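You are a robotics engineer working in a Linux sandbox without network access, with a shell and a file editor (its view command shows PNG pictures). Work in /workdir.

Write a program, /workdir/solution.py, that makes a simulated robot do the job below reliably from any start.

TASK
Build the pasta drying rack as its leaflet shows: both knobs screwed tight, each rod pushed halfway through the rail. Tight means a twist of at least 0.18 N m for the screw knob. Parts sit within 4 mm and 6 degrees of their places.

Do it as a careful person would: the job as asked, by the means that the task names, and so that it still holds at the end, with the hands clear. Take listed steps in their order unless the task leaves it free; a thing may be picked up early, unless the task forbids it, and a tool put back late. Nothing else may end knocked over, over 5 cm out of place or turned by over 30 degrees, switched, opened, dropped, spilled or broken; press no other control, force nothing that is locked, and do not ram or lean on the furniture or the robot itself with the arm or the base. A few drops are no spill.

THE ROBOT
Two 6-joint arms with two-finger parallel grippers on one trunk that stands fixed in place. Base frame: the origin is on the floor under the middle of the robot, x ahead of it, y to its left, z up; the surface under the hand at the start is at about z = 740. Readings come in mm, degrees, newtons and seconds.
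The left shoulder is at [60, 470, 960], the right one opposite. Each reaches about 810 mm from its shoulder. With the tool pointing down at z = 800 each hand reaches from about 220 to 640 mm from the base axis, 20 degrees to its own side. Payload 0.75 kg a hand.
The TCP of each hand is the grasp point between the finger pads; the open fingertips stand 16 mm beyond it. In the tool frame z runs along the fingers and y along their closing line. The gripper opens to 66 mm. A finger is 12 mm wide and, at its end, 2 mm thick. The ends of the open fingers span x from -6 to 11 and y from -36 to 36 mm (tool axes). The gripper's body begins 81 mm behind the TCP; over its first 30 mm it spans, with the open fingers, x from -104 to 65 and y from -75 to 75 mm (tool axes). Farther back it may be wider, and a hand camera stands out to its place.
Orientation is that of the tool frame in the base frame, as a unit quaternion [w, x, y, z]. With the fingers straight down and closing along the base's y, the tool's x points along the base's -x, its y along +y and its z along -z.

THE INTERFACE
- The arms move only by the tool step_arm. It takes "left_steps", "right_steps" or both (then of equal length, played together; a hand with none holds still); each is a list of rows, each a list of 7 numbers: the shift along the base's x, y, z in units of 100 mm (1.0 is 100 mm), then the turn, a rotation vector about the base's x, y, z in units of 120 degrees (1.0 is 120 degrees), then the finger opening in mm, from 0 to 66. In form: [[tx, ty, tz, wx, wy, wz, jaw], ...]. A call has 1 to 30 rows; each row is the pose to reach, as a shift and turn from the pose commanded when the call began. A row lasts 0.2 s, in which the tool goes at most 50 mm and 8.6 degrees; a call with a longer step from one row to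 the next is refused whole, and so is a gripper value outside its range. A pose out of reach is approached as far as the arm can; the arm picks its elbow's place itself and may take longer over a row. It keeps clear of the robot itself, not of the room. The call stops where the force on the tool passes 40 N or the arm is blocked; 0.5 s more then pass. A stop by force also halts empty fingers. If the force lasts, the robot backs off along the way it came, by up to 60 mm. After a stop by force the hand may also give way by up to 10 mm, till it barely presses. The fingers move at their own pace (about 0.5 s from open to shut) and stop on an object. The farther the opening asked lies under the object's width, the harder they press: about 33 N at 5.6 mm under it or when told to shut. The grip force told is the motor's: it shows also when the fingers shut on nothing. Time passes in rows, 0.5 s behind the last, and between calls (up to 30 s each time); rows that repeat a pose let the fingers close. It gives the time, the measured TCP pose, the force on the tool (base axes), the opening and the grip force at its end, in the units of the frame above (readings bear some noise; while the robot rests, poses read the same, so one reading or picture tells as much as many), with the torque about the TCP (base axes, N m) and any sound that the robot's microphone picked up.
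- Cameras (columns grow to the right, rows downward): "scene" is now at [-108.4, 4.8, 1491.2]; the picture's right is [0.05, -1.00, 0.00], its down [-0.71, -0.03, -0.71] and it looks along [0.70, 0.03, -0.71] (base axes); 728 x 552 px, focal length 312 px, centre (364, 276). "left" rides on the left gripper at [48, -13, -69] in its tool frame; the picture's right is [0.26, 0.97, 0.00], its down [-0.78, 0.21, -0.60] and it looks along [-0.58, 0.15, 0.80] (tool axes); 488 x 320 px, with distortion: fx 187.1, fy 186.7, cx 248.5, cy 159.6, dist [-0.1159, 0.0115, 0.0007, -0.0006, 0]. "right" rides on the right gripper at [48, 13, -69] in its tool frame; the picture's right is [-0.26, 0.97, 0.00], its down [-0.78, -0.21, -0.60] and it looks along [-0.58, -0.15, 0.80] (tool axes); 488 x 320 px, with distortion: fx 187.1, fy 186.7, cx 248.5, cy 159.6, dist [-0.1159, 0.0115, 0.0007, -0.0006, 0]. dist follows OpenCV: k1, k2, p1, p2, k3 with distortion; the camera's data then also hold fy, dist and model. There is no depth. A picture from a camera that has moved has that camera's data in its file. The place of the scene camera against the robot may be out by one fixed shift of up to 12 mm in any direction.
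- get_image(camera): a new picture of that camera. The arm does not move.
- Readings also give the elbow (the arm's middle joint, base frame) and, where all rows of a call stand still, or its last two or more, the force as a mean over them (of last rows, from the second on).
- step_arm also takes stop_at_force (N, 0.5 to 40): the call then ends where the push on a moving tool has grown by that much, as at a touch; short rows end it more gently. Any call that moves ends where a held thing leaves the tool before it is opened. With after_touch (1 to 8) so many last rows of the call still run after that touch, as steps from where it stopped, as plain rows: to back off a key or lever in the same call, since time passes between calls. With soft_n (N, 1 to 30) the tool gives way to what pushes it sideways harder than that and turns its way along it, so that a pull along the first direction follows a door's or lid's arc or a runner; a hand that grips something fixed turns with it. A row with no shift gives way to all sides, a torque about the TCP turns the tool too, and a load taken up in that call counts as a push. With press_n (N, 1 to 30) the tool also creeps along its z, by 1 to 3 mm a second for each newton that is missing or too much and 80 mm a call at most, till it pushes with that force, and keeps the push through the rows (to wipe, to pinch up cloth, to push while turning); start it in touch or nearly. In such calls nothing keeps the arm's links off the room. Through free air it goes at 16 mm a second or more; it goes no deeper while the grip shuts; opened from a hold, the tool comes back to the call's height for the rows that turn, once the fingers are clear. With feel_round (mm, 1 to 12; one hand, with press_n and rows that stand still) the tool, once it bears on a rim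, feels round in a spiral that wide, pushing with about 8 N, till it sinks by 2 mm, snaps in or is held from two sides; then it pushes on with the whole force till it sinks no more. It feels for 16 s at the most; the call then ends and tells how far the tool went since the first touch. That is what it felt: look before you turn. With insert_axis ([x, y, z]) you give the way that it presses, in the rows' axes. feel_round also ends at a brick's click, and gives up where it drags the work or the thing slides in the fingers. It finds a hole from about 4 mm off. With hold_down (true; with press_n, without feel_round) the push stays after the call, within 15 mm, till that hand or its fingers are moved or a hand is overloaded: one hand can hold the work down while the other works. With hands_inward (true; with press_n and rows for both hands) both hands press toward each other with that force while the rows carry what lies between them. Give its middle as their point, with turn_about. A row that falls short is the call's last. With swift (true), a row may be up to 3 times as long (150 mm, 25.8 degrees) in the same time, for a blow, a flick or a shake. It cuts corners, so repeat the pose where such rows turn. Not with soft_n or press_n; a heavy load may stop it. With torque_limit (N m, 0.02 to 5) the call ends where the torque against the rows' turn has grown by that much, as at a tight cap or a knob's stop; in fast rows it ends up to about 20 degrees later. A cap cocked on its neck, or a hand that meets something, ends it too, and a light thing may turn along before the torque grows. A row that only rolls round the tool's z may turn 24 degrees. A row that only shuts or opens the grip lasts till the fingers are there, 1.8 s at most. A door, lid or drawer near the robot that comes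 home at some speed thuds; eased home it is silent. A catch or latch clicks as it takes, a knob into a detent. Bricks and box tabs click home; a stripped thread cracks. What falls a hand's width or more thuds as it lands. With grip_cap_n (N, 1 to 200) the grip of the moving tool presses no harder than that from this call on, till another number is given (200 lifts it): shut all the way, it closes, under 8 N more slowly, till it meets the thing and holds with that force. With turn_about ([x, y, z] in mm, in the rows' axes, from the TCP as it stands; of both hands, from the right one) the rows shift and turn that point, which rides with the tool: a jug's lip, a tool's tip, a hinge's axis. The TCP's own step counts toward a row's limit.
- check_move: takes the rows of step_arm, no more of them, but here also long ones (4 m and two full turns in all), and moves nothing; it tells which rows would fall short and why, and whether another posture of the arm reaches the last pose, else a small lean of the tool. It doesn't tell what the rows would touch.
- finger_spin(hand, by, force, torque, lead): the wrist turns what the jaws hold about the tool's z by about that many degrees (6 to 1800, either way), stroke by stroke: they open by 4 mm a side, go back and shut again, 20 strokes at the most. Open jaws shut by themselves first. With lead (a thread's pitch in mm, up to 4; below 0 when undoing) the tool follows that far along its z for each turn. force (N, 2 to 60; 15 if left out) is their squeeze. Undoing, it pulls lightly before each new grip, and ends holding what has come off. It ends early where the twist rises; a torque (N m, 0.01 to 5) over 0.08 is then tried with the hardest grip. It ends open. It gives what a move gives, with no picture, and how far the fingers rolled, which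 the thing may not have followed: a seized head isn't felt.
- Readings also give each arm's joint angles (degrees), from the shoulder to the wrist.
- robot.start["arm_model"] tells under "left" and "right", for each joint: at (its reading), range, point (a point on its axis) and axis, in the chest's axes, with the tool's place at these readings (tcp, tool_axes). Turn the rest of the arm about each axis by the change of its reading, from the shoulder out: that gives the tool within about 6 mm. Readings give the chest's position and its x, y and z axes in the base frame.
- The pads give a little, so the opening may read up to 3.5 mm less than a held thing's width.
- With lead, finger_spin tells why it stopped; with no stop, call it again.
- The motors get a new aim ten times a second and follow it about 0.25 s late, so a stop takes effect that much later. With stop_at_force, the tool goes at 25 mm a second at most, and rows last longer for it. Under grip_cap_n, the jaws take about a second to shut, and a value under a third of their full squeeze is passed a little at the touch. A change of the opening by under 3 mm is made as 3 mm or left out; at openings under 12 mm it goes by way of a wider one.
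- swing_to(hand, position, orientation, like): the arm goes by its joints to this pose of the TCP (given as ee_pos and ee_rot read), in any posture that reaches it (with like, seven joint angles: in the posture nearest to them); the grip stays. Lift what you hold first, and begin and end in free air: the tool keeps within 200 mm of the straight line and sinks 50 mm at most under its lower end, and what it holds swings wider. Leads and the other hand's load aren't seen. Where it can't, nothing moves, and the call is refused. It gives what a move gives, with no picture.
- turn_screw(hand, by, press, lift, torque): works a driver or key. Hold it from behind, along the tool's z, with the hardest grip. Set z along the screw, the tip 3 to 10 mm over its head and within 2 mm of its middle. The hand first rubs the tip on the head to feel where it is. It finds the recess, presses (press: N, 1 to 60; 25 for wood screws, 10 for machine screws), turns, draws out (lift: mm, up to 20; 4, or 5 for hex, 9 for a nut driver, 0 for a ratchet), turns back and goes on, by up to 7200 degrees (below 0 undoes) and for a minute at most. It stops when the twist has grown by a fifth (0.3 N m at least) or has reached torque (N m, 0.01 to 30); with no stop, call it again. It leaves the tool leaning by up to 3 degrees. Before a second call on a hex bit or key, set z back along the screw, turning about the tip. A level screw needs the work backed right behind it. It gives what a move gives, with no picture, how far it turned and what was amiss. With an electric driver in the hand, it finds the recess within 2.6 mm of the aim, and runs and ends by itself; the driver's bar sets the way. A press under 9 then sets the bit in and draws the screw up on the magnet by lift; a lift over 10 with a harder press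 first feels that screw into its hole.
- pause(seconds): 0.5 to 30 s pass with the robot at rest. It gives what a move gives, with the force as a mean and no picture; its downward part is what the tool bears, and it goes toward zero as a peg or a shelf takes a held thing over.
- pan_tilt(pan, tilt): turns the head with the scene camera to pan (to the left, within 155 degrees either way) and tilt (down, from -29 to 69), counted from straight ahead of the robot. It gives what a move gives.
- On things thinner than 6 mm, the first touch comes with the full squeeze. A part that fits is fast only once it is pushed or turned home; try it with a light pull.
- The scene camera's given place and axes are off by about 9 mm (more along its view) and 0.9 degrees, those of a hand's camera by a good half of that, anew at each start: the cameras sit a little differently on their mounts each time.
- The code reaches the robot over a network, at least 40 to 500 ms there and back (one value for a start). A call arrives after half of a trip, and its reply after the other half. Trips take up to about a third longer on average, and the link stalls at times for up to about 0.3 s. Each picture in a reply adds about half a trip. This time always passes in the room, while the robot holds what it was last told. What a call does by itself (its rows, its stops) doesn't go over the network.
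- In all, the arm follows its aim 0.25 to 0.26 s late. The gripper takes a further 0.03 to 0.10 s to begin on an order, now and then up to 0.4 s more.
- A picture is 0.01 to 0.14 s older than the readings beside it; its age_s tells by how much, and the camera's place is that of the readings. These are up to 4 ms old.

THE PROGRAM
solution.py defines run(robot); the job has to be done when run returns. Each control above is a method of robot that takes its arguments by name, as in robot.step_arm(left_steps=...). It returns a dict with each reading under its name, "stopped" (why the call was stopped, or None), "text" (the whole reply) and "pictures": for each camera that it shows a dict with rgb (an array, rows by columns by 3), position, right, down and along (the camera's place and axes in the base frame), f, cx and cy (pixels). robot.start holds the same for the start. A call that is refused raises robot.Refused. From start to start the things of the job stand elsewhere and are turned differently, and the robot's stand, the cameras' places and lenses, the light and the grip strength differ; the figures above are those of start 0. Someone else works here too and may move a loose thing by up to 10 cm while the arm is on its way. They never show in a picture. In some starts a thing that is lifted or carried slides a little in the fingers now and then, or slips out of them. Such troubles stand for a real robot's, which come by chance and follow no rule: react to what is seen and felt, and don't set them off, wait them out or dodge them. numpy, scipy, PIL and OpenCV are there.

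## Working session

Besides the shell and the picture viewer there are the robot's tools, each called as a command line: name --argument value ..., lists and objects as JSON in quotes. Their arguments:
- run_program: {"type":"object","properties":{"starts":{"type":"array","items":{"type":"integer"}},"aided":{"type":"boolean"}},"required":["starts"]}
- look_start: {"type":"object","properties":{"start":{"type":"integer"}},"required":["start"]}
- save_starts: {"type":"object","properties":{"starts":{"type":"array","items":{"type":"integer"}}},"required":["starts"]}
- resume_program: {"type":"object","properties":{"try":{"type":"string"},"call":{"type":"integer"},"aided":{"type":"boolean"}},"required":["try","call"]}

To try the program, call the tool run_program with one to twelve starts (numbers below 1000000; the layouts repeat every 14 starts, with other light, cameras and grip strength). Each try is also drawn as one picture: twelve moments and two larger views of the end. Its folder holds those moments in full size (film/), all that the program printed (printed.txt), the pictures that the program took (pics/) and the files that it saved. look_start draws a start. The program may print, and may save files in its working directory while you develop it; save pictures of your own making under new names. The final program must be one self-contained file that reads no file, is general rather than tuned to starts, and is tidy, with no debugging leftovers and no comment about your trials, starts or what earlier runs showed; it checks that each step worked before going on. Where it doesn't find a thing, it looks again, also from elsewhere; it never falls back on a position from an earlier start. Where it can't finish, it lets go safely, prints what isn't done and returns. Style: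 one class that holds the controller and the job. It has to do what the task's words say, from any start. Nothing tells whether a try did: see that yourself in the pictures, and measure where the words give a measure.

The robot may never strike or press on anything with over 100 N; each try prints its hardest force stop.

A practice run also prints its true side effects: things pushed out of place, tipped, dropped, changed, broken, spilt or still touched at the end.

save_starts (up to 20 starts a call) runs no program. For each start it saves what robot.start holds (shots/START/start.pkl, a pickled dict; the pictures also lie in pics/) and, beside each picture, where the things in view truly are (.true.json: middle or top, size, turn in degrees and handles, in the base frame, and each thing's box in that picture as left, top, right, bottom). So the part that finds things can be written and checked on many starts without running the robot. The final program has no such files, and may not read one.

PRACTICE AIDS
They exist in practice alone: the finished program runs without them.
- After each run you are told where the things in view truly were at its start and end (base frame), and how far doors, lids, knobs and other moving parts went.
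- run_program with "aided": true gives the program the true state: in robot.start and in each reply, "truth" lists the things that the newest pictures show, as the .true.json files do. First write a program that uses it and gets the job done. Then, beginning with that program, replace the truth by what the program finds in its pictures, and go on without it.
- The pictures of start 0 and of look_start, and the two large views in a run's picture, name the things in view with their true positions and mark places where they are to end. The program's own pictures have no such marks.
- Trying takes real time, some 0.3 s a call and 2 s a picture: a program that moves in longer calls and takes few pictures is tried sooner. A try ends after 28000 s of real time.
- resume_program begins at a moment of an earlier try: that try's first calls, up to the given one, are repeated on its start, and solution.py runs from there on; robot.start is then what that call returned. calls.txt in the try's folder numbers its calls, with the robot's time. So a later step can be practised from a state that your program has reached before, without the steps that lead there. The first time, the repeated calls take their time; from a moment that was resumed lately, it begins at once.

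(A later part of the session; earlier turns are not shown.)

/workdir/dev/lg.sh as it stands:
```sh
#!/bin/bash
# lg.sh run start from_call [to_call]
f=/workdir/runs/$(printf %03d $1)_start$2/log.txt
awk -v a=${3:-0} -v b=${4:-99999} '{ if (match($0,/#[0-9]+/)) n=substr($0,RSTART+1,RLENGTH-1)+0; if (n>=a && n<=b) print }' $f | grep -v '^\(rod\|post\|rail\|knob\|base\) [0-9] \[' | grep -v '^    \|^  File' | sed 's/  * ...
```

```bash
cd /workdir; dev/lg.sh 24 123 70 260 | cut -c1-220
```

```text
 #70 look left dcam [-0.2 0 0 0 0 -0] rail1:53/68 post1:57/59 base1:56/59
== CHECKPOINT move_base call 70 t=145.9
== CHECKPOINT set_post call 70 t=145.9
 #71 drive right t=149.6 (3.7) at [512.5 -137.4 946] err [-0.8 1 -3.6] dq [0.3 0.3 0.1 -0.6 -0.1 0.9] F [-8.0, -7.4, -1.0] w 66.0 
 #72 look right dcam [-0.1 0.1 -0.1 -0.1 0 -0] rail1:102/103 post2:39/40 post1:91/93
 #73 drive right t=151.2 (1.6) at [528.3 -136 904.3] err [-1.4 1.5 -0.2] dq [0.2 0.1 -0.1 0 0.2 -0.2] F [-9.5, -6.6, -0.2] w 50.0 
 #74 look right dcam [-0.2 0.1 0.1 -0.1 0.1 -0] rail1:116/117 post2:20/20 post1:87/90
 #75 drive right t=152.6 (1.4) at [533.2 -135.4 890.8] err [-2.1 1.7 1.3] dq [0.2 -0.3 0.3 0.1 -0.1 -0] F [-6.5, -5.1, 0.3] w 50.0 
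 #76 drive right t=153.6 (1.0) at [534.9 -136.6 889.4] err [-0.4 0.5 -0.1] dq [0.1 0 0.1 0 -0.1 -0] F [-9.3, -6.6, -0.1] w 50.0 
 #77 drive right t=155.0 (1.4) at [540.8 -136.8 874.5] err [0 0.1 0.1] dq [0 -0.1 0.3 0.1 -0.3 0.3] F [-8.9, -6.6, 0.8] w 50.0 
 #79 drive right t=157.4 (1.4) at [544.1 -135.8 888.1] err [1.7 0.2 -1.7] dq [-0.1 0.5 -0.5 0.1 0 -0] F [1.0, 1.0, -5.5] w 25.1 
 #80 drive right t=158.9 (1.5) at [543.2 -136.9 923.2] err [-0.8 -1.1 0.1] dq [0 -0.2 0.4 0 0 0.2] F [-0.7, -0.1, -5.2] w 25.1 
 #81 look right dcam [0.1 -0.1 0 0 0 0] rail1:98/98 post1:73/78(1.6mm,0.5d)
FORCED DROP post 1 [545.1 -137.4 789.3 -0.3 -0.2 2.3]
 #85 look right dcam [0.1 0 0 0 0 0] rail1:94/95 post1:52/68w8
 #86 drive left t=167.4 (5.1) at [361.6 416.4 1178.1] err [1.5 1.2 -0.9] dq [-0.3 0.1 0.1 0.1 -0.3 -0.5] F [6.1, -1.3, 3.9] w 55.7 
 #87 drive right t=170.7 (3.3) at [338.8 -101.8 947.8] err [3.5 -3.1 3.5] dq [-0.2 -0.5 0 -1.2 0 0.2] F [8.6, 5.2, 0.9] w 6.1 
 #88 look right dcam [-0.4 -0.3 0.1 0.1 0.1 0.1] base1:58/65w7 post2:103/106 post1:60/78w10!
 #88 look right dcam [0 0 0 0 0 -0] post1:62/79w8M(22.6mm,10.4d)
 #89 drive left t=177.2 (6.5) at [274.2 -40.8 877.1] err [0.3 0.2 2.3] dq [-0.1 -0.3 0.1 0.1 -0.1 -0.2] F [0.2, -1.2, 3.0] w 65.8 
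 #90 drive right t=178.3 (1.1) at [342.1 -92 946.1] err [5.4 3.8 14.1] dq [-0.1 -1.1 -0.8 -0.1 -0.5 -0.2] F [-5.1, -5.2, 10.1] w 8.0 
 #91 look right dcam [-0.1 0 -0.1 0 0 -0] base1:54/65w6 post2:84/85 post1:2/79w5!
 #91 look right dcam [0 0 0 0 0 0] post1:56/78w6M(21.4mm,10.3d)
 #92 look left dcam [-1.2 0.6 1.3 -0.1 0.2 0.2] base1:100/112 rail1:139/141 post2:108/108 post1:51/83w14!
 #92 look left dcam [0 0 0 0 0 -0] post1:66/90w15!
 #93 drive left t=182.6 (4.3) at [257.1 -75.4 869.5] err [1.1 0.7 -2.7] dq [-0.2 0.1 0.1 0.4 -0.4 -0.5] F [0.0, 11.1, 1.5] w 65.8 
 #94 look left dcam [0.2 0.2 -0.3 0.1 0 -0.1] base1:125/158 rail1:155/159 post1:61/95w24!
 #94 look left dcam [0 0 0 0 0 0] post1:61/97w20!
 #95 drive left t=190.1 (7.5) at [387.1 10.3 883.2] err [-1.3 1.5 -2.5] dq [0 0 0.2 -0.4 0.1 0.1] F [-8.4, 6.5, 0.6] w 65.8 
 #96 look left dcam [-0.2 0.3 0.5 0 0 -0.1] base1:83/99 rail1:51/51 post2:91/92 post1:53/86w9!
 #96 look left dcam [0 0 0 0 0 -0] post1:61/95w12!
 offset [5.5 -29.2 51.1 -10.6 2.4 1.2] sd [2.52, 4.9]
 #97 drive right t=193.1 (3.0) at [339.5 -95.4 944.2] err [2.5 6.5 19.9] dq [0.2 -1.7 -1 0.7 -0.1 0.1] F [1.6, 2.8, 22.2] w 10.9 
 #98 look right dcam [0.1 0.1 0 0 0 -0] base1:65/69 post2:50/54 post1:24/75!
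 #98 look right dcam [0 0 0 0 0 0] post1:53/85!
 #99 look left dcam [-0.1 0 0 0 0 -0] base1:84/98 rail1:53/77 post2:93/93 post1:57/80w10!
 #99 look left dcam [-0.1 0.1 0 0 0 -0] post1:57/79w8M(25.2mm,11.3d)
 offset [20.8 -26 55.4 -12.1 -2.7 1.8] sd [3.57, 0.6]
 #100 drive right t=198.6 (5.5) at [334.1 -103.3 939.4] err [-3.5 7.5 32.8] dq [0.3 -3.7 0 2.2 0.5 -0.5] F [-10.0, -5.2, 33.4] w 16.0 
 #101 look right dcam [0.2 -0.1 -0.1 0.1 0 0] base1:63/65 post2:32/34 post1:17/67w11!
 #101 look right dcam [0 0 0 0 0 -0] post1:55/85w16!
 #102 look left dcam [0 -0.2 -0.1 0 0 -0] base1:76/92 rail1:56/79 post2:93/93 post1:8/83w33!
 #102 look left dcam [0 0 0 0 0 -0] post1:57/81w11M(31.5mm,13.8d)
 offset [23 -27.1 50.7 -14.4 -5.5 0.3] sd [5.16, 2.91]
 #103 drive right t=201.3 (2.7) at [334.1 -102.8 939.6] err [0 1.6 3.8] dq [-0.1 -0.2 -0.2 0.7 0.3 -0.1] F [2.8, 1.2, 17.9] w 16.2 
 #104 drive right t=202.5 (1.2) at [345 -115 939.1] err [6.9 0.6 7.3] dq [-0.6 -0.4 -0.7 0.6 -0.1 -0.6] F [-2.2, -5.3, 13.0] w 19.0 
 #105 look right dcam [-0.3 0.2 -0.1 0 0 0] base1:98/99 post2:14/20 post1:41/79w21!
 #105 look right dcam [0 0 0 0 0 0] post1:45/82w21!
 #106 look left dcam [0 0 0.1 0 0 -0] base1:80/93 rail1:50/57 post2:92/93 post1:70/99w12!
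 #106 look left dcam [0 0 0 0 0 -0] post1:70/99w10M(27.7mm,14.6d)
 #107 drive left t=210.0 (7.5) at [242.3 -71 888.8] err [-1.3 -0.1 1] dq [0.1 0 -0.4 0.6 0.4 -0.5] F [-0.3, 11.0, 1.2] w 65.8 
 #108 look left dcam [0 -0.1 -0.2 0 0 -0] base1:115/123 rail1:104/111 post1:47/91w16!
 #108 look left dcam [0 0 0 0 0 0] post1:55/85w15!
 #109 drive left t=213.4 (3.4) at [283.8 -48.4 875.3] err [-0.7 -1.8 1.5] dq [0 -0.1 -0.1 0.1 -0.4 -0.1] F [1.0, -9.0, -3.3] w 65.8 
 #110 look left dcam [0 -0.3 -0.2 0 0.1 -0] base1:59/62 rail1:132/156 post2:108/108 post1:62/105w10!
 #110 look left dcam [0 0 0 0 0 -0] post1:65/103w5!
 offset [25.5 -27.6 42.8 -9 -10.5 -8.3] sd [4.79, 0.73]
 #111 drive right t=215.9 (2.5) at [351.4 -118.7 936.2] err [6.7 -4.3 7.8] dq [-1.1 -0.9 0 0.5 0.1 0.6] F [-1.5, -7.6, 16.7] w 22.3 
 #112 look right dcam [-0.1 -0.2 -0.5 0 0.1 -0] base1:57/58 post1:10/67w19!
 #112 look right dcam [0 0 0 0 0 -0] post1:38/77w25!
 #113 look left dcam [0 -0.1 -0.1 0 0 -0] base1:57/60 rail1:97/102 post2:108/108 post1:54/105w13!
 #113 look left dcam [0 0 0 0 0 -0] post1:64/105w13!
SETBACK the post 1 has shifted in the fingers 
== CHECKPOINT recover call 113 t=215.9
 #115 drive left t=222.4 (4.0) at [357.8 415.3 1181] err [-2.6 0 1.8] dq [0.2 -0.6 0.2 -0.1 0 0.3] F [7.0, -1.1, 4.7] w 65.8 
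 #118 step_arm TEXT ['stopped in row 3 (right hand): the held thing left the tool; the commanded pose is now the measured one']
 #119 drive right t=226.4 (2.4) at [344.2 -120.1 943.9] err [-6.8 0.4 -4.7] dq [0.9 0.4 0.1 -1 0.7 0.2] F [3.6, 2.9, -2.7] w 0.0 STOPPED
 #121 drive right t=233.6 (7.2) at [354.4 -160.7 926] err [-3.3 -1.3 -2.5] dq [0.5 -0.1 0.9 -0.3 -0.1 0.3] F [4.2, 9.8, -1.4] w 0.0 
 #122 look right dcam [-0.4 0 -0.3 0 0 -0] base1:82/87 rail1:121/121 post1:0/47w95!
 #123 drive right t=235.8 (2.2) at [355.6 -160.9 883.4] err [-2.2 -1.7 -9.9] dq [0.2 1.3 0.3 -0.2 0.1 -0.3] F [-0.5, 0.7, 3.1] w 0.0 
 #124 drive right t=236.8 (1.0) at [355.7 -160.4 875.3] err [-2.2 -1.1 -6.6] dq [0.2 0.9 0.2 0 0.1 0.1] F [0.6, 1.4, 2.9] w 0.0 
 #126 drive right t=239.2 (1.4) at [342.1 -151.8 883.9] err [-2.6 -1.6 -1.4] dq [0.3 0.1 0.5 -0.1 0.3 -0.1] F [-0.8, -1.4, -5.4] w 36.0 
 #127 drive right t=240.8 (1.6) at [322.2 -134.3 903.4] err [-0.4 -2 -2.1] dq [0 0 0.6 -0.1 -0.3 0.1] F [-0.5, 0.1, -5.3] w 36.0 
 #128 look right dcam [-0.4 0 0 0 0.1 -0] base1:63/80 rail1:111/114 post1:1/84w90!
SETBACK the post 1 is not where it was 
== CHECKPOINT recover call 128 t=240.8
 #132 drive right t=250.9 (8.2) at [351.5 -423.7 1173.8] err [-1.1 -0.1 -2.2] dq [0.1 -0.1 0.4 -0.1 0.1 -0.3] F [6.5, 2.1, 4.6] w 66.0 
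== CHECKPOINT scan call 132 t=250.9
 #133 look scene dcam [0.3 -0.2 0 0 0 -0] base1:194/205
 #134 look left dcam [0 0 0 0 0 0] 
 #135 drive left t=255.1 (4.2) at [154.1 25 1031.8] err [-1.4 0.8 -0.3] dq [0.1 0 0.1 0 0.2 -0] F [0.4, 11.7, -3.6] w 65.8 
 #136 look left dcam [0.2 -0.2 0.3 0 0 -0] base1:167/194w6 rod1:76/96 rod2:83/96 rod3:88/96 rod4:90/96 rod5:94/96 rod6:91/96 rod7:92/96 rail1:28/28 post2:18/20 knob1:19/26
 #137 drive left t=259.8 (4.7) at [171.3 -47.5 1052] err [-0.4 0.7 1.2] dq [-0.1 -0.1 -0.1 0.3 0.2 -0.1] F [-0.1, 3.1, -3.5] w 65.8 
 #138 look left dcam [-0.3 0.5 0.7 0.1 -0.1 0] base1:155/162 rod1:95/96 rod2:67/96 rod3:95/96 rod4:89/96 rod5:80/96 rod6:73/96 rod7:53/96 post2:106/106 knob1:21/25 knob2:43/56
 #139 drive left t=264.4 (4.6) at [423.8 279.2 1145.1] err [-0.9 0.9 -1.5] dq [0 -0.4 0.8 -0.2 -0.4 -0.2] F [12.1, -4.1, 5.9] w 65.8 
 #140 look left dcam [0.1 -0.1 -0.2 0 0 -0.1] base1:185/205 rod1:41/42 rod2:94/96 rod3:52/52 rod4:69/71 rod5:61/61 rod6:95/96 rod7:82/82 rail1:51/56 post2:41/41 knob1:56/64
 #141 drive left t=267.0 (2.6) at [362.8 416.4 1180.6] err [3 0.9 1.6] dq [0.2 0.5 -0.7 -0.7 0.1 0.3] F [6.0, -0.4, 5.9] w 65.8 
 #142 look right dcam [0 0 0 0 0 -0] 
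 #143 drive right t=270.6 (3.6) at [251.4 -73.5 1093] err [0.7 3.9 -7.9] dq [0.2 1.6 -0.8 -0.2 0.6 0.2] F [-0.2, -4.3, -1.1] w 66.0 
 #144 look right dcam [0.8 -0.1 0 0 0 -0.1] base1:148/154 rod2:26/27 rod4:15/16 rod6:22/23 rod7:19/20 rail1:152/153 post2:105/106 knob1:48/59 knob2:51/63
 #145 drive right t=274.3 (3.7) at [254.8 -441.3 1130.5] err [-2.3 1.7 -0.4] dq [0.8 -0.5 0.3 -0.4 0 0.6] F [4.3, 1.5, 3.6] w 66.0 
 #146 look right dcam [-0.9 0.5 -0.3 0.1 0 0] base1:136/144 rod1:28/51 rod2:50/55 rod3:13/56! rod4:11/70! rod5:8/63! rod6:11/48! rod7:9/56! rail1:156/157 post2:105/106 knob1:51/63 knob2:55/62
 #147 drive right t=278.8 (4.5) at [572.6 -406.4 1088.7] err [-1.7 0.3 -8.4] dq [0.1 0 1.4 -0.1 -0.4 -0.3] F [-11.1, -2.2, -5.3] w 66.0 
 #148 look right dcam [0.8 -0.5 -0.4 -0.1 -0.1 0.1] base1:188/198 rod1:49/96 rod2:53/54 rod3:17/27 rod4:15/16 rod5:15/17w5 rod6:15/16 rod7:15/16 rail1:88/88 post2:105/106 knob1:51/59 knob2:48/59
 #149 drive right t=283.2 (4.4) at [354.5 -423.9 1174] err [1.5 0.1 -2.3] dq [0 0.1 0.4 0 -0.5 -0.3] F [6.5, 0.6, 4.5] w 66.0 
 #150 look scene dcam [0.5 -0.5 -0.1 0 0 0] base1:194/205 rod1:92/96 rod2:96/96 rod3:91/96 rod4:96/96 rod5:96/96 rod6:95/96 rod7:95/96 rail1:123/124 post2:104/106 knob1:49/59 knob2:51/61
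 search post 0/1 in 5.6s
 search post 1/1 in 6.9s [368.5 -72.4 753 3.6]
 #151 drive right t=298.6 (15.4) at [380.9 -119.5 854.2] err [-0.1 -2.4 -2.5] dq [-0.3 0.4 -0.2 -0.5 0.7 0.3] F [1.0, 0.1, 2.7] w 66.0 
 #152 look right dcam [-1.2 -1.2 -0.8 0.1 0 0.1] base1:139/141(1.8mm,0.0d) rod1:40/45(1.9mm,0.0d) rod2:48/53(1.6mm,0.0d) rod3:19/21(1.8mm,0.0d) rod4:9/15!(1.7mm,0.0d) rod5:17/17(1.8mm,0.0d) rod6:13/14(1.6mm,0.0d) rod7:14
 #153 drive right t=304.0 (5.4) at [335.4 -194.2 941.8] err [-0.5 1.2 -1.4] dq [0.2 0.2 0 0 -0.2 -0.8] F [6.9, 4.3, -0.1] w 66.0 
 #154 look right dcam [1.4 0.1 0.3 -0.1 0 0.1] base1:182/186(1.3mm,0.0d) rod1:36/71(1.1mm,0.0d) rod2:53/53(1.0mm,0.0d) rod3:20/20(1.1mm,0.1d) rod4:14/15(1.0mm,0.0d) rod5:17/17(1.0mm,0.0d) rod6:13/14(1.0mm,0.0d) rod7:12/1
 #155 drive right t=307.7 (3.7) at [349.4 -424.4 1176.7] err [-0.3 -1 0.7] dq [-0.4 0.2 -0.4 0.3 0.6 -0.2] F [-0.1, 0.8, -5.4] w 66.0 
== CHECKPOINT set_post call 155 t=307.7
 #156 drive right t=311.1 (3.4) at [594.3 -161.8 929.3] err [-1.1 -1.8 -4.9] dq [-0.1 0.3 0.1 0.1 0.4 -0] F [-9.0, -5.1, 0.2] w 66.0 
 #157 look right dcam [-0.1 0.1 -0.1 0 0 -0] rail1:11/11 post2:102/102
 #158 drive right t=312.8 (1.7) at [623.4 -148.4 895.7] err [0.5 -2.4 -1.8] dq [-0.1 0 0.2 -0.5 -0.1 0.1] F [-10.5, -6.1, 0.8] w 50.0 
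 #159 look right dcam [-0.1 0.1 0 0 0 -0] post2:89/89
 #160 drive right t=314.2 (1.4) at [632.4 -141.3 882.5] err [0.4 -0.1 -2.7] dq [-0.1 0.5 -0.5 0.4 0.5 -0.3] F [-12.2, -6.4, 0.4] w 50.0 
 #161 drive right t=315.6 (1.4) at [640 -137.4 870.3] err [-1.2 -0.8 -2.6] dq [0 0.1 0.2 0.2 0.1 -0.2] F [-11.2, -6.7, 0.5] w 50.0 
 #162 drive right t=316.7 (1.1) at [642.1 -136.4 871.9] err [0.9 0.2 -1] dq [-0.1 0.3 -0.5 0.2 0.2 -0.2] F [-11.8, -7.7, 1.8] w 50.0 
 #164 drive right t=319.1 (1.4) at [644.5 -136.7 884.9] err [0.6 0.2 -3] dq [0 0.4 -0.1 0 -0.2 0.1] F [10.6, 5.8, -4.0] w 25.2 
 #165 drive right t=320.7 (1.6) at [643.5 -137.4 915.2] err [-0.9 -0.7 -4.6] dq [0 0 0.8 -0.2 -0.7 0.3] F [-1.0, -1.1, -5.2] w 25.2 
 #166 look right dcam [0 0 0 0 0 -0] post2:73/75(1.7mm,0.5d)
 #167 drive right t=324.1 (3.4) at [389.2 153.1 940.5] err [0.4 -1.2 -1.2] dq [-0.1 -0.5 1.2 0.1 -0.6 -0.2] F [-9.3, -16.1, -3.1] w 25.2 
 #168 look right dcam [0 0 0 0 0 0] post2:53/57
 #169 drive left t=329.3 (5.2) at [355.6 270.1 876.1] err [0.7 -0.3 1.4] dq [0 -0.2 0 0.2 0 0.2] F [1.9, -1.0, 2.5] w 65.8 
 #170 drive right t=330.4 (1.1) at [388.8 153.6 926.5] err [0 -0.4 -1.2] dq [0 0.3 -0.5 -0.3 0.5 0.2] F [10.5, 14.1, -1.1] w 25.2 
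 #171 look right dcam [0 0 0 0 0 0] post2:57/59
 #172 look left dcam [0.5 0 0.2 0.1 0 0] base1:56/85 rail1:36/36 post1:2/37! post2:78/91(1.4mm,0.4d)
 offset [-0.4 1.8 36.2 0.4 0 0.4] sd [0.7, 0.36]
 #173 drive right t=332.1 (1.7) at [387.4 153.3 916.7] err [-1.1 -0.1 -0.1] dq [0 -0.2 0.4 0.5 -0.1 -0.5] F [12.0, 18.3, -0.4] w 25.2 
 #174 look right dcam [0 0 -0.1 0 0 -0] base1:11/11 post2:58/60
 #175 look left dcam [-0.2 0.1 -0.3 0 0 0] base1:56/79 rail1:35/36 post1:2/35! post2:75/90
 offset [1.3 1.8 25.9 0.1 -0.2 0.3] sd [0.52, 0.31]
 #176 drive right t=334.1 (2.0) at [387.2 155 911.1] err [-1.2 1.6 6.2] dq [0.1 -0.5 0.1 0.5 -0.2 -0] F [-4.1, -7.7, 6.2] w 25.1 
 #177 look right dcam [0 0 0.1 0 0 -0] base1:12/12 post2:55/57M(4.2mm,2.1d)
 #178 look left dcam [-0.1 0 -0.2 0 0 0] base1:55/79 rail1:34/34 post1:2/37! post2:62/75
 offset [1.8 3 21.1 1.5 -0.1 -0.7] sd [0.66, 0.34]
 #179 drive right t=336.6 (2.5) at [386.3 155.1 940.2] err [-0.6 1.2 3.3] dq [0.1 -0.2 -0.1 0 -0.2 0.1] F [-1.3, -2.8, -5.0] w 25.1 
 #180 drive right t=337.7 (1.1) at [388.1 154.8 926.4] err [-0.2 1.8 -1.4] dq [0.1 0.6 -0.8 -0.2 0.2 0.3] F [11.1, 18.3, -0.6] w 25.1 
 #181 look right dcam [0 -0.1 0 0 0 0] post2:54/55
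 #182 look left dcam [0 0.1 0.1 0 0 -0] base1:53/83 rail1:34/34 post1:1/38! post2:77/91
 offset [0.6 -0.2 36.4 0.1 0 0] sd [0.58, 0.31]
 #183 drive right t=339.3 (1.6) at [388.8 154.3 919.2] err [0.4 1.2 2.6] dq [0 0.1 -0.6 -0.1 0.1 0.1] F [10.3, 15.5, -0.2] w 25.1 
 #184 look right dcam [0 0 0 0 0 0] post2:51/55
 #185 look left dcam [-0.1 0 0 0 0 0] base1:55/78 rail1:34/34 post1:1/38! post2:81/92
 offset [-0.3 -0.2 29 -0.2 0.1 0.1] sd [0.53, 0.3]
 #186 drive right t=341.6 (2.3) at [388.6 152 896.9] err [0.2 -1.2 -7.7] dq [0 0.3 0.8 0.1 -0.7 0.1] F [3.0, 4.9, 2.3] w 25.1 
 #187 look right dcam [0.2 0.1 0.1 0 0 0] base1:18/18 post2:52/55
 #188 look left dcam [0 0 0 0 0 0] base1:45/75 rail1:19/21 post1:1/35! post2:52/71M(3.0mm,1.3d)
 offset [-0.5 0.4 7.4 -0.9 -0.1 -0.6] sd [2.69, 0.6]
 #189 drive right t=343.5 (1.9) at [388.5 155 889.4] err [0.1 1.8 4.6] dq [0 -0.4 0.4 0.6 -0.9 -0.2] F [7.2, 8.7, 11.5] w 25.1 
 #190 look right dcam [0 0.1 -0.2 0 0 -0] base1:20/20 post2:51/55(1.9mm,1.2d)
 #191 look left dcam [0 0 0 0 0 -0] base1:47/72 post1:1/37! post2:51/64M(4.6mm,2.3d)
 offset [-1 0.5 0.5 0.7 0.7 0.8] sd [2.65, 0.6]
 #192 drive right t=345.0 (1.5) at [388.5 155 889.4] err [0.5 1.3 0.1] dq [0 0.1 0 0.2 -0.6 0.1] F [7.1, 9.6, 9.2] w 25.1 
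 #194 drive right t=347.4 (1.4) at [382.5 141.5 903.6] err [-1.5 0.9 3.3] dq [0.2 -0.3 -0.1 -0.4 0.2 0.7] F [8.9, 15.5, -0.8] w 50.2 
 #195 drive right t=349.0 (1.6) at [376.8 117.5 930.5] err [-0.6 -0.8 1.3] dq [0 -0.4 0.5 0.4 -0.2 -0.3] F [8.8, 12.7, -1.3] w 50.2 
 #196 look right dcam [0.1 -0.1 0 0 0 0] base1:35/36 post2:59/59
 #197 look left dcam [0.1 0 0.2 0 0 -0] base1:59/77 rail1:35/36 post1:1/37! post2:59/73
 final [-0.2 -0.5 0 -0.1 0.1 0.3] [0.5 0.1]
== CHECKPOINT set_post call 197 t=349.0
== CHECKPOINT relocate post 1 call 197 t=349.0
 #198 drive right t=353.0 (4.0) at [469.4 -60 843.7] err [3.7 -1.4 1.5] dq [-0.3 0.6 -1.4 -0.2 0.8 0.2] F [-13.1, -13.0, -1.1] w 66.0 
 #199 look right dcam [-0.2 -0.7 -0.7 0 -0.1 0] rail1:92/93(1.1mm,0.0d) post1:64/82M(20.0mm,7.3d)
 #200 drive right t=354.9 (1.9) at [466.5 -64.1 794.2] err [0.5 1.7 0.1] dq [0.2 0.4 -0.9 -0.2 0.4 0.1] F [2.9, 1.9, 3.5] w 50.0 
 #201 look right dcam [0.2 0.2 0.1 0 -0.1 -0] rail1:50/50 post1:51/77
 #202 drive right t=356.7 (1.8) at [465.2 -65.7 777.8] err [-0.2 -0.3 -0.3] dq [0 0 0 -0.2 0.1 0.4] F [3.7, 3.3, 2.4] w 50.0 
 #203 drive right t=358.1 (1.4) at [464.4 -65 762.4] err [-1 0.4 0.4] dq [0 -0.5 1 0.2 -0.8 -0.4] F [2.6, 2.8, 2.5] w 50.0 
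 #205 drive right t=360.4 (1.3) at [461.4 -67.6 770.4] err [-2.8 -2.7 -6.3] dq [0 0.4 0.5 0.1 0.1 -0.1] F [-0.9, -0.8, -4.9] w 25.2 
 #206 drive right t=362.1 (1.7) at [460.7 -67.7 806.4] err [-0.8 -0.1 1] dq [-0.1 -0.6 0.9 0.3 -0.6 -0.1] F [-1.6, 0.6, -5.0] w 25.2 
 #207 look right dcam [0.1 -0.1 0.1 0 0 -0] rail1:66/67 post1:57/58M(22.2mm,8.9d)
 #208 drive right t=368.4 (6.3) at [369.9 -169.6 885.6] err [0.5 1.4 1.1] dq [0.2 0 -0.5 -0.2 0 0.5] F [5.9, 2.4, -6.7] w 25.2 
 #209 look right dcam [0.1 -0.1 -0.1 0 0 -0] post1:55/63(2.1mm,0.9d)
 #210 drive right t=370.1 (1.7) at [368.9 -171.7 848.2] err [-0.2 -0.2 0.6] dq [0 -0.3 0.4 0.1 -0.2 -0.4] F [-7.0, -0.9, 4.7] w 25.2 
 #211 drive right t=371.7 (1.6) at [369.6 -171.6 841.7] err [0.5 -0.1 5.6] dq [0 -0.6 -0.2 -0.2 0.6 0.5] F [-6.9, -3.2, 12.6] w 25.2 
 #213 drive right t=374.0 (1.3) at [374.9 -189.1 836.4] err [-1.6 0.6 2.4] dq [0.2 -0.5 0.4 -0.1 -0.1 -0.2] F [-6.2, -0.7, 5.3] w 47.2 
 #214 step_arm TEXT ['the right forearm leant on something, up to 12 N']
 #214 drive right t=375.6 (1.6) at [386.9 -221.3 831.2] err [-1.4 -0.5 0.8] dq [0 -0.1 0.3 -0.1 0.2 0.1] F [-6.5, 0.3, 5.3] w 47.2 
 #215 look right dcam [-0.2 -0.7 0.6 0.1 0 0] post2:81/82 post1:78/79(1.0mm,0.7d)
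== CHECKPOINT set_post call 215 t=375.6
 #216 drive right t=381.8 (6.2) at [371.1 -166.4 959.9] err [1.4 3.1 4.8] dq [0.1 -0.2 -0.6 0.2 -0.1 -0] F [-0.2, -0.9, -3.4] w 66.0 
 #217 look right dcam [0.2 -0.1 -0.1 0 0 0] base1:107/107 rail1:0/65w61! post1:84/106w5M(3.1mm,2.5d)
 #218 drive right t=383.5 (1.7) at [368.8 -174.5 905.3] err [-2.4 -2.3 -1.7] dq [0 -0.2 0.7 0 -0.1 0.2] F [1.1, 1.0, 3.3] w 50.0 
 #219 look right dcam [-0.2 0 0.1 0 0 -0] base1:143/143 rail1:0/58w62! post1:105/107
 #220 drive right t=384.9 (1.4) at [370.3 -174.4 889.5] err [-0.8 -2.2 -1.5] dq [-0.1 0 0.3 -0.1 0.1 -0.1] F [2.0, 1.9, 3.2] w 50.0 
 #221 drive right t=385.9 (1.0) at [371 -171.3 890.8] err [-0.1 0.9 -0.2] dq [0.2 0.1 -0.1 -0.2 -0.1 -0.2] F [-5.8, -5.5, 1.4] w 50.0 
 #222 drive right t=387.3 (1.4) at [371.2 -171.6 874.2] err [0.1 0.5 -0.8] dq [0 0.2 -0.1 0.1 0 -0.2] F [1.0, 1.7, 3.1] w 50.0 
 #224 drive right t=390.1 (1.3) at [372 -170.9 888.8] err [1 1 0.6] dq [-0.1 0.3 -0.6 0.2 0.5 -0.1] F [-1.9, 0.0, -5.9] w 25.1 
 #225 drive right t=391.7 (1.6) at [373 -170 924.9] err [1 0.9 1.1] dq [0 0.1 -0.4 0 0.2 0.1] F [0.5, 1.2, -6.8] w 25.1 
 #226 look right dcam [0 0 0 0 0 -0] base1:131/135 rail1:2/68w61! post2:26/27 post1:83/86
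 #227 drive right t=393.8 (2.1) at [329.4 -92.6 942.6] err [-2 2 -0.6] dq [0.3 0.1 0 0 -0.1 0.4] F [-6.2, -8.2, -2.8] w 25.1 
 #228 look right dcam [0 -0.1 0 0 0 -0] base1:100/100 rail1:0/36w61! post2:24/24 post1:75/85
 #229 drive left t=399.1 (5.3) at [381.4 -18.6 855.7] err [-1 -0.6 -2.1] dq [0.2 0.1 0.1 -0.2 -0.2 0.2] F [-10.9, 9.7, 1.5] w 65.8 
 #230 drive right t=400.3 (1.2) at [331.5 -93.7 930] err [0.2 0.9 0.8] dq [0 0.2 -0.4 0.2 0.3 0.2] F [0.8, 1.7, 1.6] w 25.1 
 #231 look right dcam [-0.1 0.1 0 0 0 -0] base1:101/106 rail1:0/39w66! post2:14/16 post1:74/84
 #232 look left dcam [-0.6 0 -0.2 0 0 -0] base1:70/70 post1:62/63
 offset [1.3 0.2 38.8 0.1 -0.1 -0.3] sd [0.34, 0.37]
 #233 drive right t=402.0 (1.7) at [331.8 -95.6 916.3] err [0.6 -1.1 -1.9] dq [-0.2 0.1 0.2 0.2 -0.2 -0.1] F [1.2, 1.4, 2.8] w 25.1 
 #234 look right dcam [0 -0.1 -0.1 0 0 -0] base1:102/106 rail1:1/38w57! post1:65/81M(4.2mm,2.3d)
 #235 look left dcam [0 0 -0.1 0 0 0] base1:65/65 post1:63/66M(3.9mm,2.3d)
 offset [-0.1 -0.5 25.4 0 -0.4 -0.3] sd [1.66, 1.93]
 #236 drive right t=404.1 (2.1) at [332.1 -93.9 905.6] err [0.3 0.3 -0.6] dq [0 0.1 -0.1 0 -0.1 0.1] F [0.9, 1.5, 3.5] w 25.1 
 #237 look right dcam [0 -0.1 0 0 0 -0] base1:97/101 rail1:2/32w65! post1:55/67
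 #238 look left dcam [0 0 0 0 0 -0] base1:64/64 post1:46/51
 offset [0.4 -0.3 14.4 0.2 0.2 0.1] sd [0.48, 0.43]
 #239 drive right t=406.1 (2.0) at [331.8 -93.8 891.2] err [-0.1 0.4 4] dq [0.1 -0.3 -0.2 -0.1 0.4 0.1] F [-0.3, 1.7, 14.4] w 25.1 
 #240 look right dcam [-0.1 -0.1 0.1 0 0 0] base1:95/96 rail1:0/35w62! post1:51/62
 #241 look left dcam [0 0 0 0 0 0] base1:63/63 post1:42/46
 offset [0.8 -0.3 0 0.3 0.2 0.2] sd [0.4, 0.37]
 #242 drive right t=407.5 (1.4) at [331.8 -93.8 891.3] err [-0.4 -0.2 -0.1] dq [0 0 0 0 0.1 0] F [0.8, 1.4, 9.6] w 25.1 
 #244 drive right t=410.3 (1.4) at [331.9 -94 910.9] err [-0.1 -0.3 -0] dq [0 -0.2 0.3 0 -0.3 0] F [0.2, -0.2, -4.9] w 50.2 
 #245 drive right t=411.9 (1.6) at [332.5 -93.6 948.2] err [0.5 0.6 2.3] dq [0 -0.1 -0.3 -0.1 0.2 0.1] F [-1.2, 0.1, -5.5] w 50.2 
 #246 look right dcam [0 0 0 0 0 -0] base1:101/103 rail1:9/78w33! post2:27/27 post1:72/80
 #247 look left dcam [-0.1 -0.1 0.2 -0.1 0 -0] base1:70/70 post1:61/61
 final [0.2 -0.1 0 -0.1 0 0.1] [0.5 0.1]
== CHECKPOINT set_rail call 247 t=411.9
 #248 drive right t=415.1 (3.2) at [455 -280.2 843.5] err [1.6 -0.3 1.8] dq [-0.1 0 -0.5 0 0.5 -0.3] F [1.8, 1.7, 2.9] w 66.0 
 #249 look right dcam [0 0 0 0 0 0] rail1:27/87w16!
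SETBACK the rail 1 is not where it was 
== CHECKPOINT recover call 249 t=415.1
 #251 drive left t=420.9 (4.7) at [357.1 417.8 1179.3] err [1.1 0.7 0.9] dq [-0.3 0.6 -0.8 0.2 0.8 -0.1] F [6.4, -1.4, 4.3] w 65.8 
 #253 drive right t=424.7 (3.0) at [350.1 -423.9 1176.1] err [1.9 -1.5 0.1] dq [-0.2 0.3 -0.3 -0.2 0 -0.1] F [0.5, 1.2, -5.0] w 66.0 
== CHECKPOINT scan call 253 t=424.7
 #254 look scene dcam [0.3 0 0 0 0 -0] base1:165/166
 #255 look left dcam [0 0 0 0 0 -0] 
 #256 drive left t=428.8 (4.1) at [391.6 192.1 1122.1] err [-0.7 1.2 -1.2] dq [0 -0.4 0.7 -0.1 -0.4 -0.3] F [-7.5, 3.0, -4.0] w 65.8 
 #257 look left dcam [0.1 0.2 -0.2 0 0 0] base1:139/141 rod1:89/96 rod2:96/96 rod3:96/96 rod4:96/96 rod5:96/96 rod6:96/96 rod7:96/96 post1:47/47 post2:20/21 knob1:50/61 knob2:53/61
 #259 drive left t=435.9 (7.1) at [444.2 425.4 1159.8] err [-0.6 -0.5 -0.8] dq [0 -0.2 0.4 0.1 -0.2 0.1] F [0.2, 0.6, -5.5] w 65.8 
 #260 look left dcam [-0.3 -0.1 -0.6 0 0 -0.1] base1:181/188 rod1:73/94 rod2:93/96 rod3:90/96 rod4:93/96 rod5:94/96 rod6:96/96 rod7:95/96 post1:78/81 post2:78/81 knob1:44/64 knob2:55/65
```

```bash
cd /workdir; cat dev/off.py; cat dev/v.py; ls runs/024_start123 | grep -v '^ph_\|^fit_' | head -60; dev/lg.sh 24 123 260 300 | cut -c1-200 | grep -a 'search\|CHECK\|SETB'
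```

```text
# offline helpers
import pickle, json, glob, time, os
D=os.path.dirname(os.path.abspath(__file__))
exec(''.join(open(f).read() for f in sorted(glob.glob(D+'/../src/[a-z]_*.py'))))
np.set_printoptions(suppress=True,linewidth=220,precision=2)
class Fake:
    def __init__(s,start): s.start=start
    def get_image(s,camera): return {'pictures':{camera:s.pic}}
def start_of(s): return pickle.load(open(f'{D}/../shots/{s}/start.pkl','rb'))
KIND={'slate base':'base','square post':'post','drilled rail':'rail','screw knob':'knob','drying rod':'rod'}
def truth_parts(things):
    out=[]
    for t in things:
        k=KIND.get(t['name'])
        if not k: continue
        c=t['centre']; z={'rail':752,'rod':758}.get(k,740)
        out.append((k,pose([c[0],c[1],z],[0,0,t['yaw']+(90 if k=='rod' else 0)])))
    return out
def truth_of(s): return truth_parts(json.load(open(f'{D}/../shots/{s%14}/pics/000_scene.true.json'))['things'])
def overlay(view,res,z=2,balls=False):
    im=np.clip(view.image*200,0,255).astype(np.uint8); im=cv2.resize(im,None,fx=z,fy=z,interpolation=cv2.INTER_CUBIC)
    for f in res.values():
        if not f.shown: continue
        for uv,g,b in zip(f.uv,f.good,getattr(f,'bad',~f.good)): cv2.circle(im,tuple(int(v) for v in (uv+.5)*z),1,((0,255,0) if getattr(f,'seen',1) else (0,200,255)) if g else (255,0,0) if b else (255,255,0),-1)
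    if balls:
        P=carry(inv(view.T),view.balls[:,:3])
        for p,r in zip(P,view.balls[:,3]):
            if p[2]<=r*.5: continue
            u=unit(p); a=unit(np.cross(u,[0,1,0.01])); b=np.cross(u,a); d=np.linalg.norm(p)
            if d<=r: continue
            t=np.linspace(0,2*np.pi,40)[:,None]; c=u*np.sqrt(d*d-r*r)+r*(np.cos(t)*a+np.sin(t)*b)
            ok=c[:,2]>.3*np.linalg.norm(c,axis=1)
            if ok.sum()>2: cv2.polylines(im,[((project(view.lens,c[ok])+.5)*z).astype(np.int32)],False,(0,150,255),1)
    return im
def grid(ims,cols,path):
    from PIL import Image
    h=max(i.shape[0] for i in ims);w=max(i.shape[1] for i in ims)
    W=np.zeros((h*((len(ims)+cols-1)//cols),w*cols,3),np.uint8)
    for k,i in enumerate(ims): W[k//cols*h:k//cols*h+i.shape[0],k%cols*w:k%cols*w+i.shape[1]]=i
    Image.fromarray(W).save(path)
def world(s):
    c=PastaRack(Fake(start_of(s)))
    for h in HANDS: c.q[h]=HOME.copy()
    cnt={}
    for k,T in truth_of(s):
        cnt[k]=cnt.get(k,0)+1; c.add(f'{k} {cnt[k]}',None,T,[.5]*6,k)
    c.place_rest()
    return c
def load_state(path):
    c=PastaRack.__new__(PastaRack); c.__dict__.update(pickle.load(open(path,'rb'))); return c
def rd(run,s): return f'{D}/../runs/{run:03d}_start{s}'
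def load_photo(run,s,n):
    """controller state just before the photo, and the view"""
    p=pickle.load(open(f'{rd(run,s)}/ph_{n:03d}.pkl','rb')); c=PastaRack.__new__(PastaRack); c.__dict__.update(pickle.loads(p['state']))
    c.robot=Fake(None); pic=dict(p['pic']); pic['rgb']=cv2.imdecode(pic['rgb'],1); c.robot.pic=pic
    if p['camera'] in HANDS:
        if not hasattr(c.lens[p['camera']],'mount'): c.lens[p['camera']].mount=inv(tool_pose(p['camera'],c.q[p['camera']]))@camera_pose(pic)
    v=c.photo(p['camera']); v.camera=p['camera']; v.truth=p['truth']; v.rgb=pic['rgb']; return c,v
def photos(run,s): return sorted(int(f[-7:-4]) for f in glob.glob(rd(run,s)+'/ph_*.pkl'))
def scatter(series,title,w=320,h=300):
    im=np.full((h,w,3),255,np.uint8); xs=np.concatenate([s[0] for s in series]); ys=np.concatenate([s[1] for s in series])
    (x0,x1),(y0,y1)=np.percentile(xs,[0,100])+[-1e-6,1e-6],np.percentile(ys,[0.5,99.5])+[-1e-6,1e-6]
    fx=lambda x:int(35+(x-x0)/(x1-x0)*(w-45)); fy=lambda y:int(h-20-(y-y0)/(y1-y0)*(h-45))
    for lo,hi,ax in ((x0,x1,0),(y0,y1,1)):
        st=min(s for s in (.01,.02,.05,.1,.2,.5,1,2,5,10,20,50,100,200,1e9) if (hi-lo)/s<7)
        for t in np.arange(np.ceil(lo/st)*st,hi,st):
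            if ax: cv2.line(im,(35,fy(t)),(w,fy(t)),(210,)*3); cv2.putText(im,f'{t:.3g}' if abs(t)>1e-9 else '0',(0,fy(t)+4),0,.38,(0,0,0))
            else: cv2.line(im,(fx(t),20),(fx(t),h-20),(210,)*3); cv2.putText(im,f'{t:.3g}' if abs(t)>1e-9 else '0',(fx(t)-10,h-5),0,.38,(0,0,0))
    for x,y,c in series:
        for a,b in zip(x,y): cv2.circle(im,(fx(a),fy(b)),2,c,-1)
    cv2.putText(im,title,(60,14),0,.45,(0,0,0)); return im
def scan_views(run,st,first=0):
    """state at the end of the overview that starts after call `first`, and its views"""
    V=[]; started=False
    for n in photos(run,st):
        if n<=first: continue
        c,v=load_photo(run,st,n); f=f'{rd(run,st)}/fit_{n:03d}.pkl'
        if v.camera=='scene' and not started: started=True; continue
        if not started: continue
        v.fits=c.track(v,c.parts(),{}); v.n=n
        if pickle.load(open(f,'rb'))[2]: V.append(v)
        if v.camera=='scene': return c,V
def err_to_truth(c,st,kind,T):
    tr=truth_of(st); shift=c.where('base 1')[:2,3]-tr[0][1][:2,3]
    return min(np.linalg.norm(t[:2,3]+shift-T[:2,3]) for k,t in tr if k==kind)
# v.py cols zoom run:start:n[,n..] ...   -> m.png (logged fits)
import sys
from off import *
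ims=[]
for a in sys.argv[3:]:
    r,s,ns=a.split(':')
    for n in ns.split(','):
        c,v=load_photo(int(r),int(s),int(n)); f=f'{rd(int(r),int(s))}/fit_{int(n):03d}.pkl'
        res=pickle.load(open(f,'rb'))[2] if os.path.exists(f) else {}
        im=overlay(v,res,int(sys.argv[2])); cv2.putText(im,f'{s}:{n}',(5,20),0,.6,(255,0,0),2); ims.append(im)
grid(ims,int(sys.argv[1]),D+'/m.png')
calls.txt
ck_113.pkl
ck_128.pkl
ck_132.pkl
ck_155.pkl
ck_197.pkl
ck_215.pkl
ck_247.pkl
ck_249.pkl
ck_253.pkl
ck_279.pkl
ck_310.pkl
ck_345.pkl
ck_409.pkl
ck_41.pkl
ck_451.pkl
ck_5.pkl
ck_507.pkl
ck_520.pkl
ck_526.pkl
ck_549.pkl
ck_55.pkl
ck_594.pkl
ck_648.pkl
ck_70.pkl
ck_702.pkl
ck_745.pkl
ck_810.pkl
ck_853.pkl
ck_898.pkl
ck_916.pkl
film
film.png
log.txt
moves.pkl
pics
printed.txt
solution.py
 search rail 1/1 in 7.6s [489.9 -311.3 752 3.2]
== CHECKPOINT set_rail call 279 t=485.9
```

```bash
cd /workdir/dev; python3 v.py 3 1 24:123:150,199,207,209,215,217,254,249 
```

```text
(no output)
```

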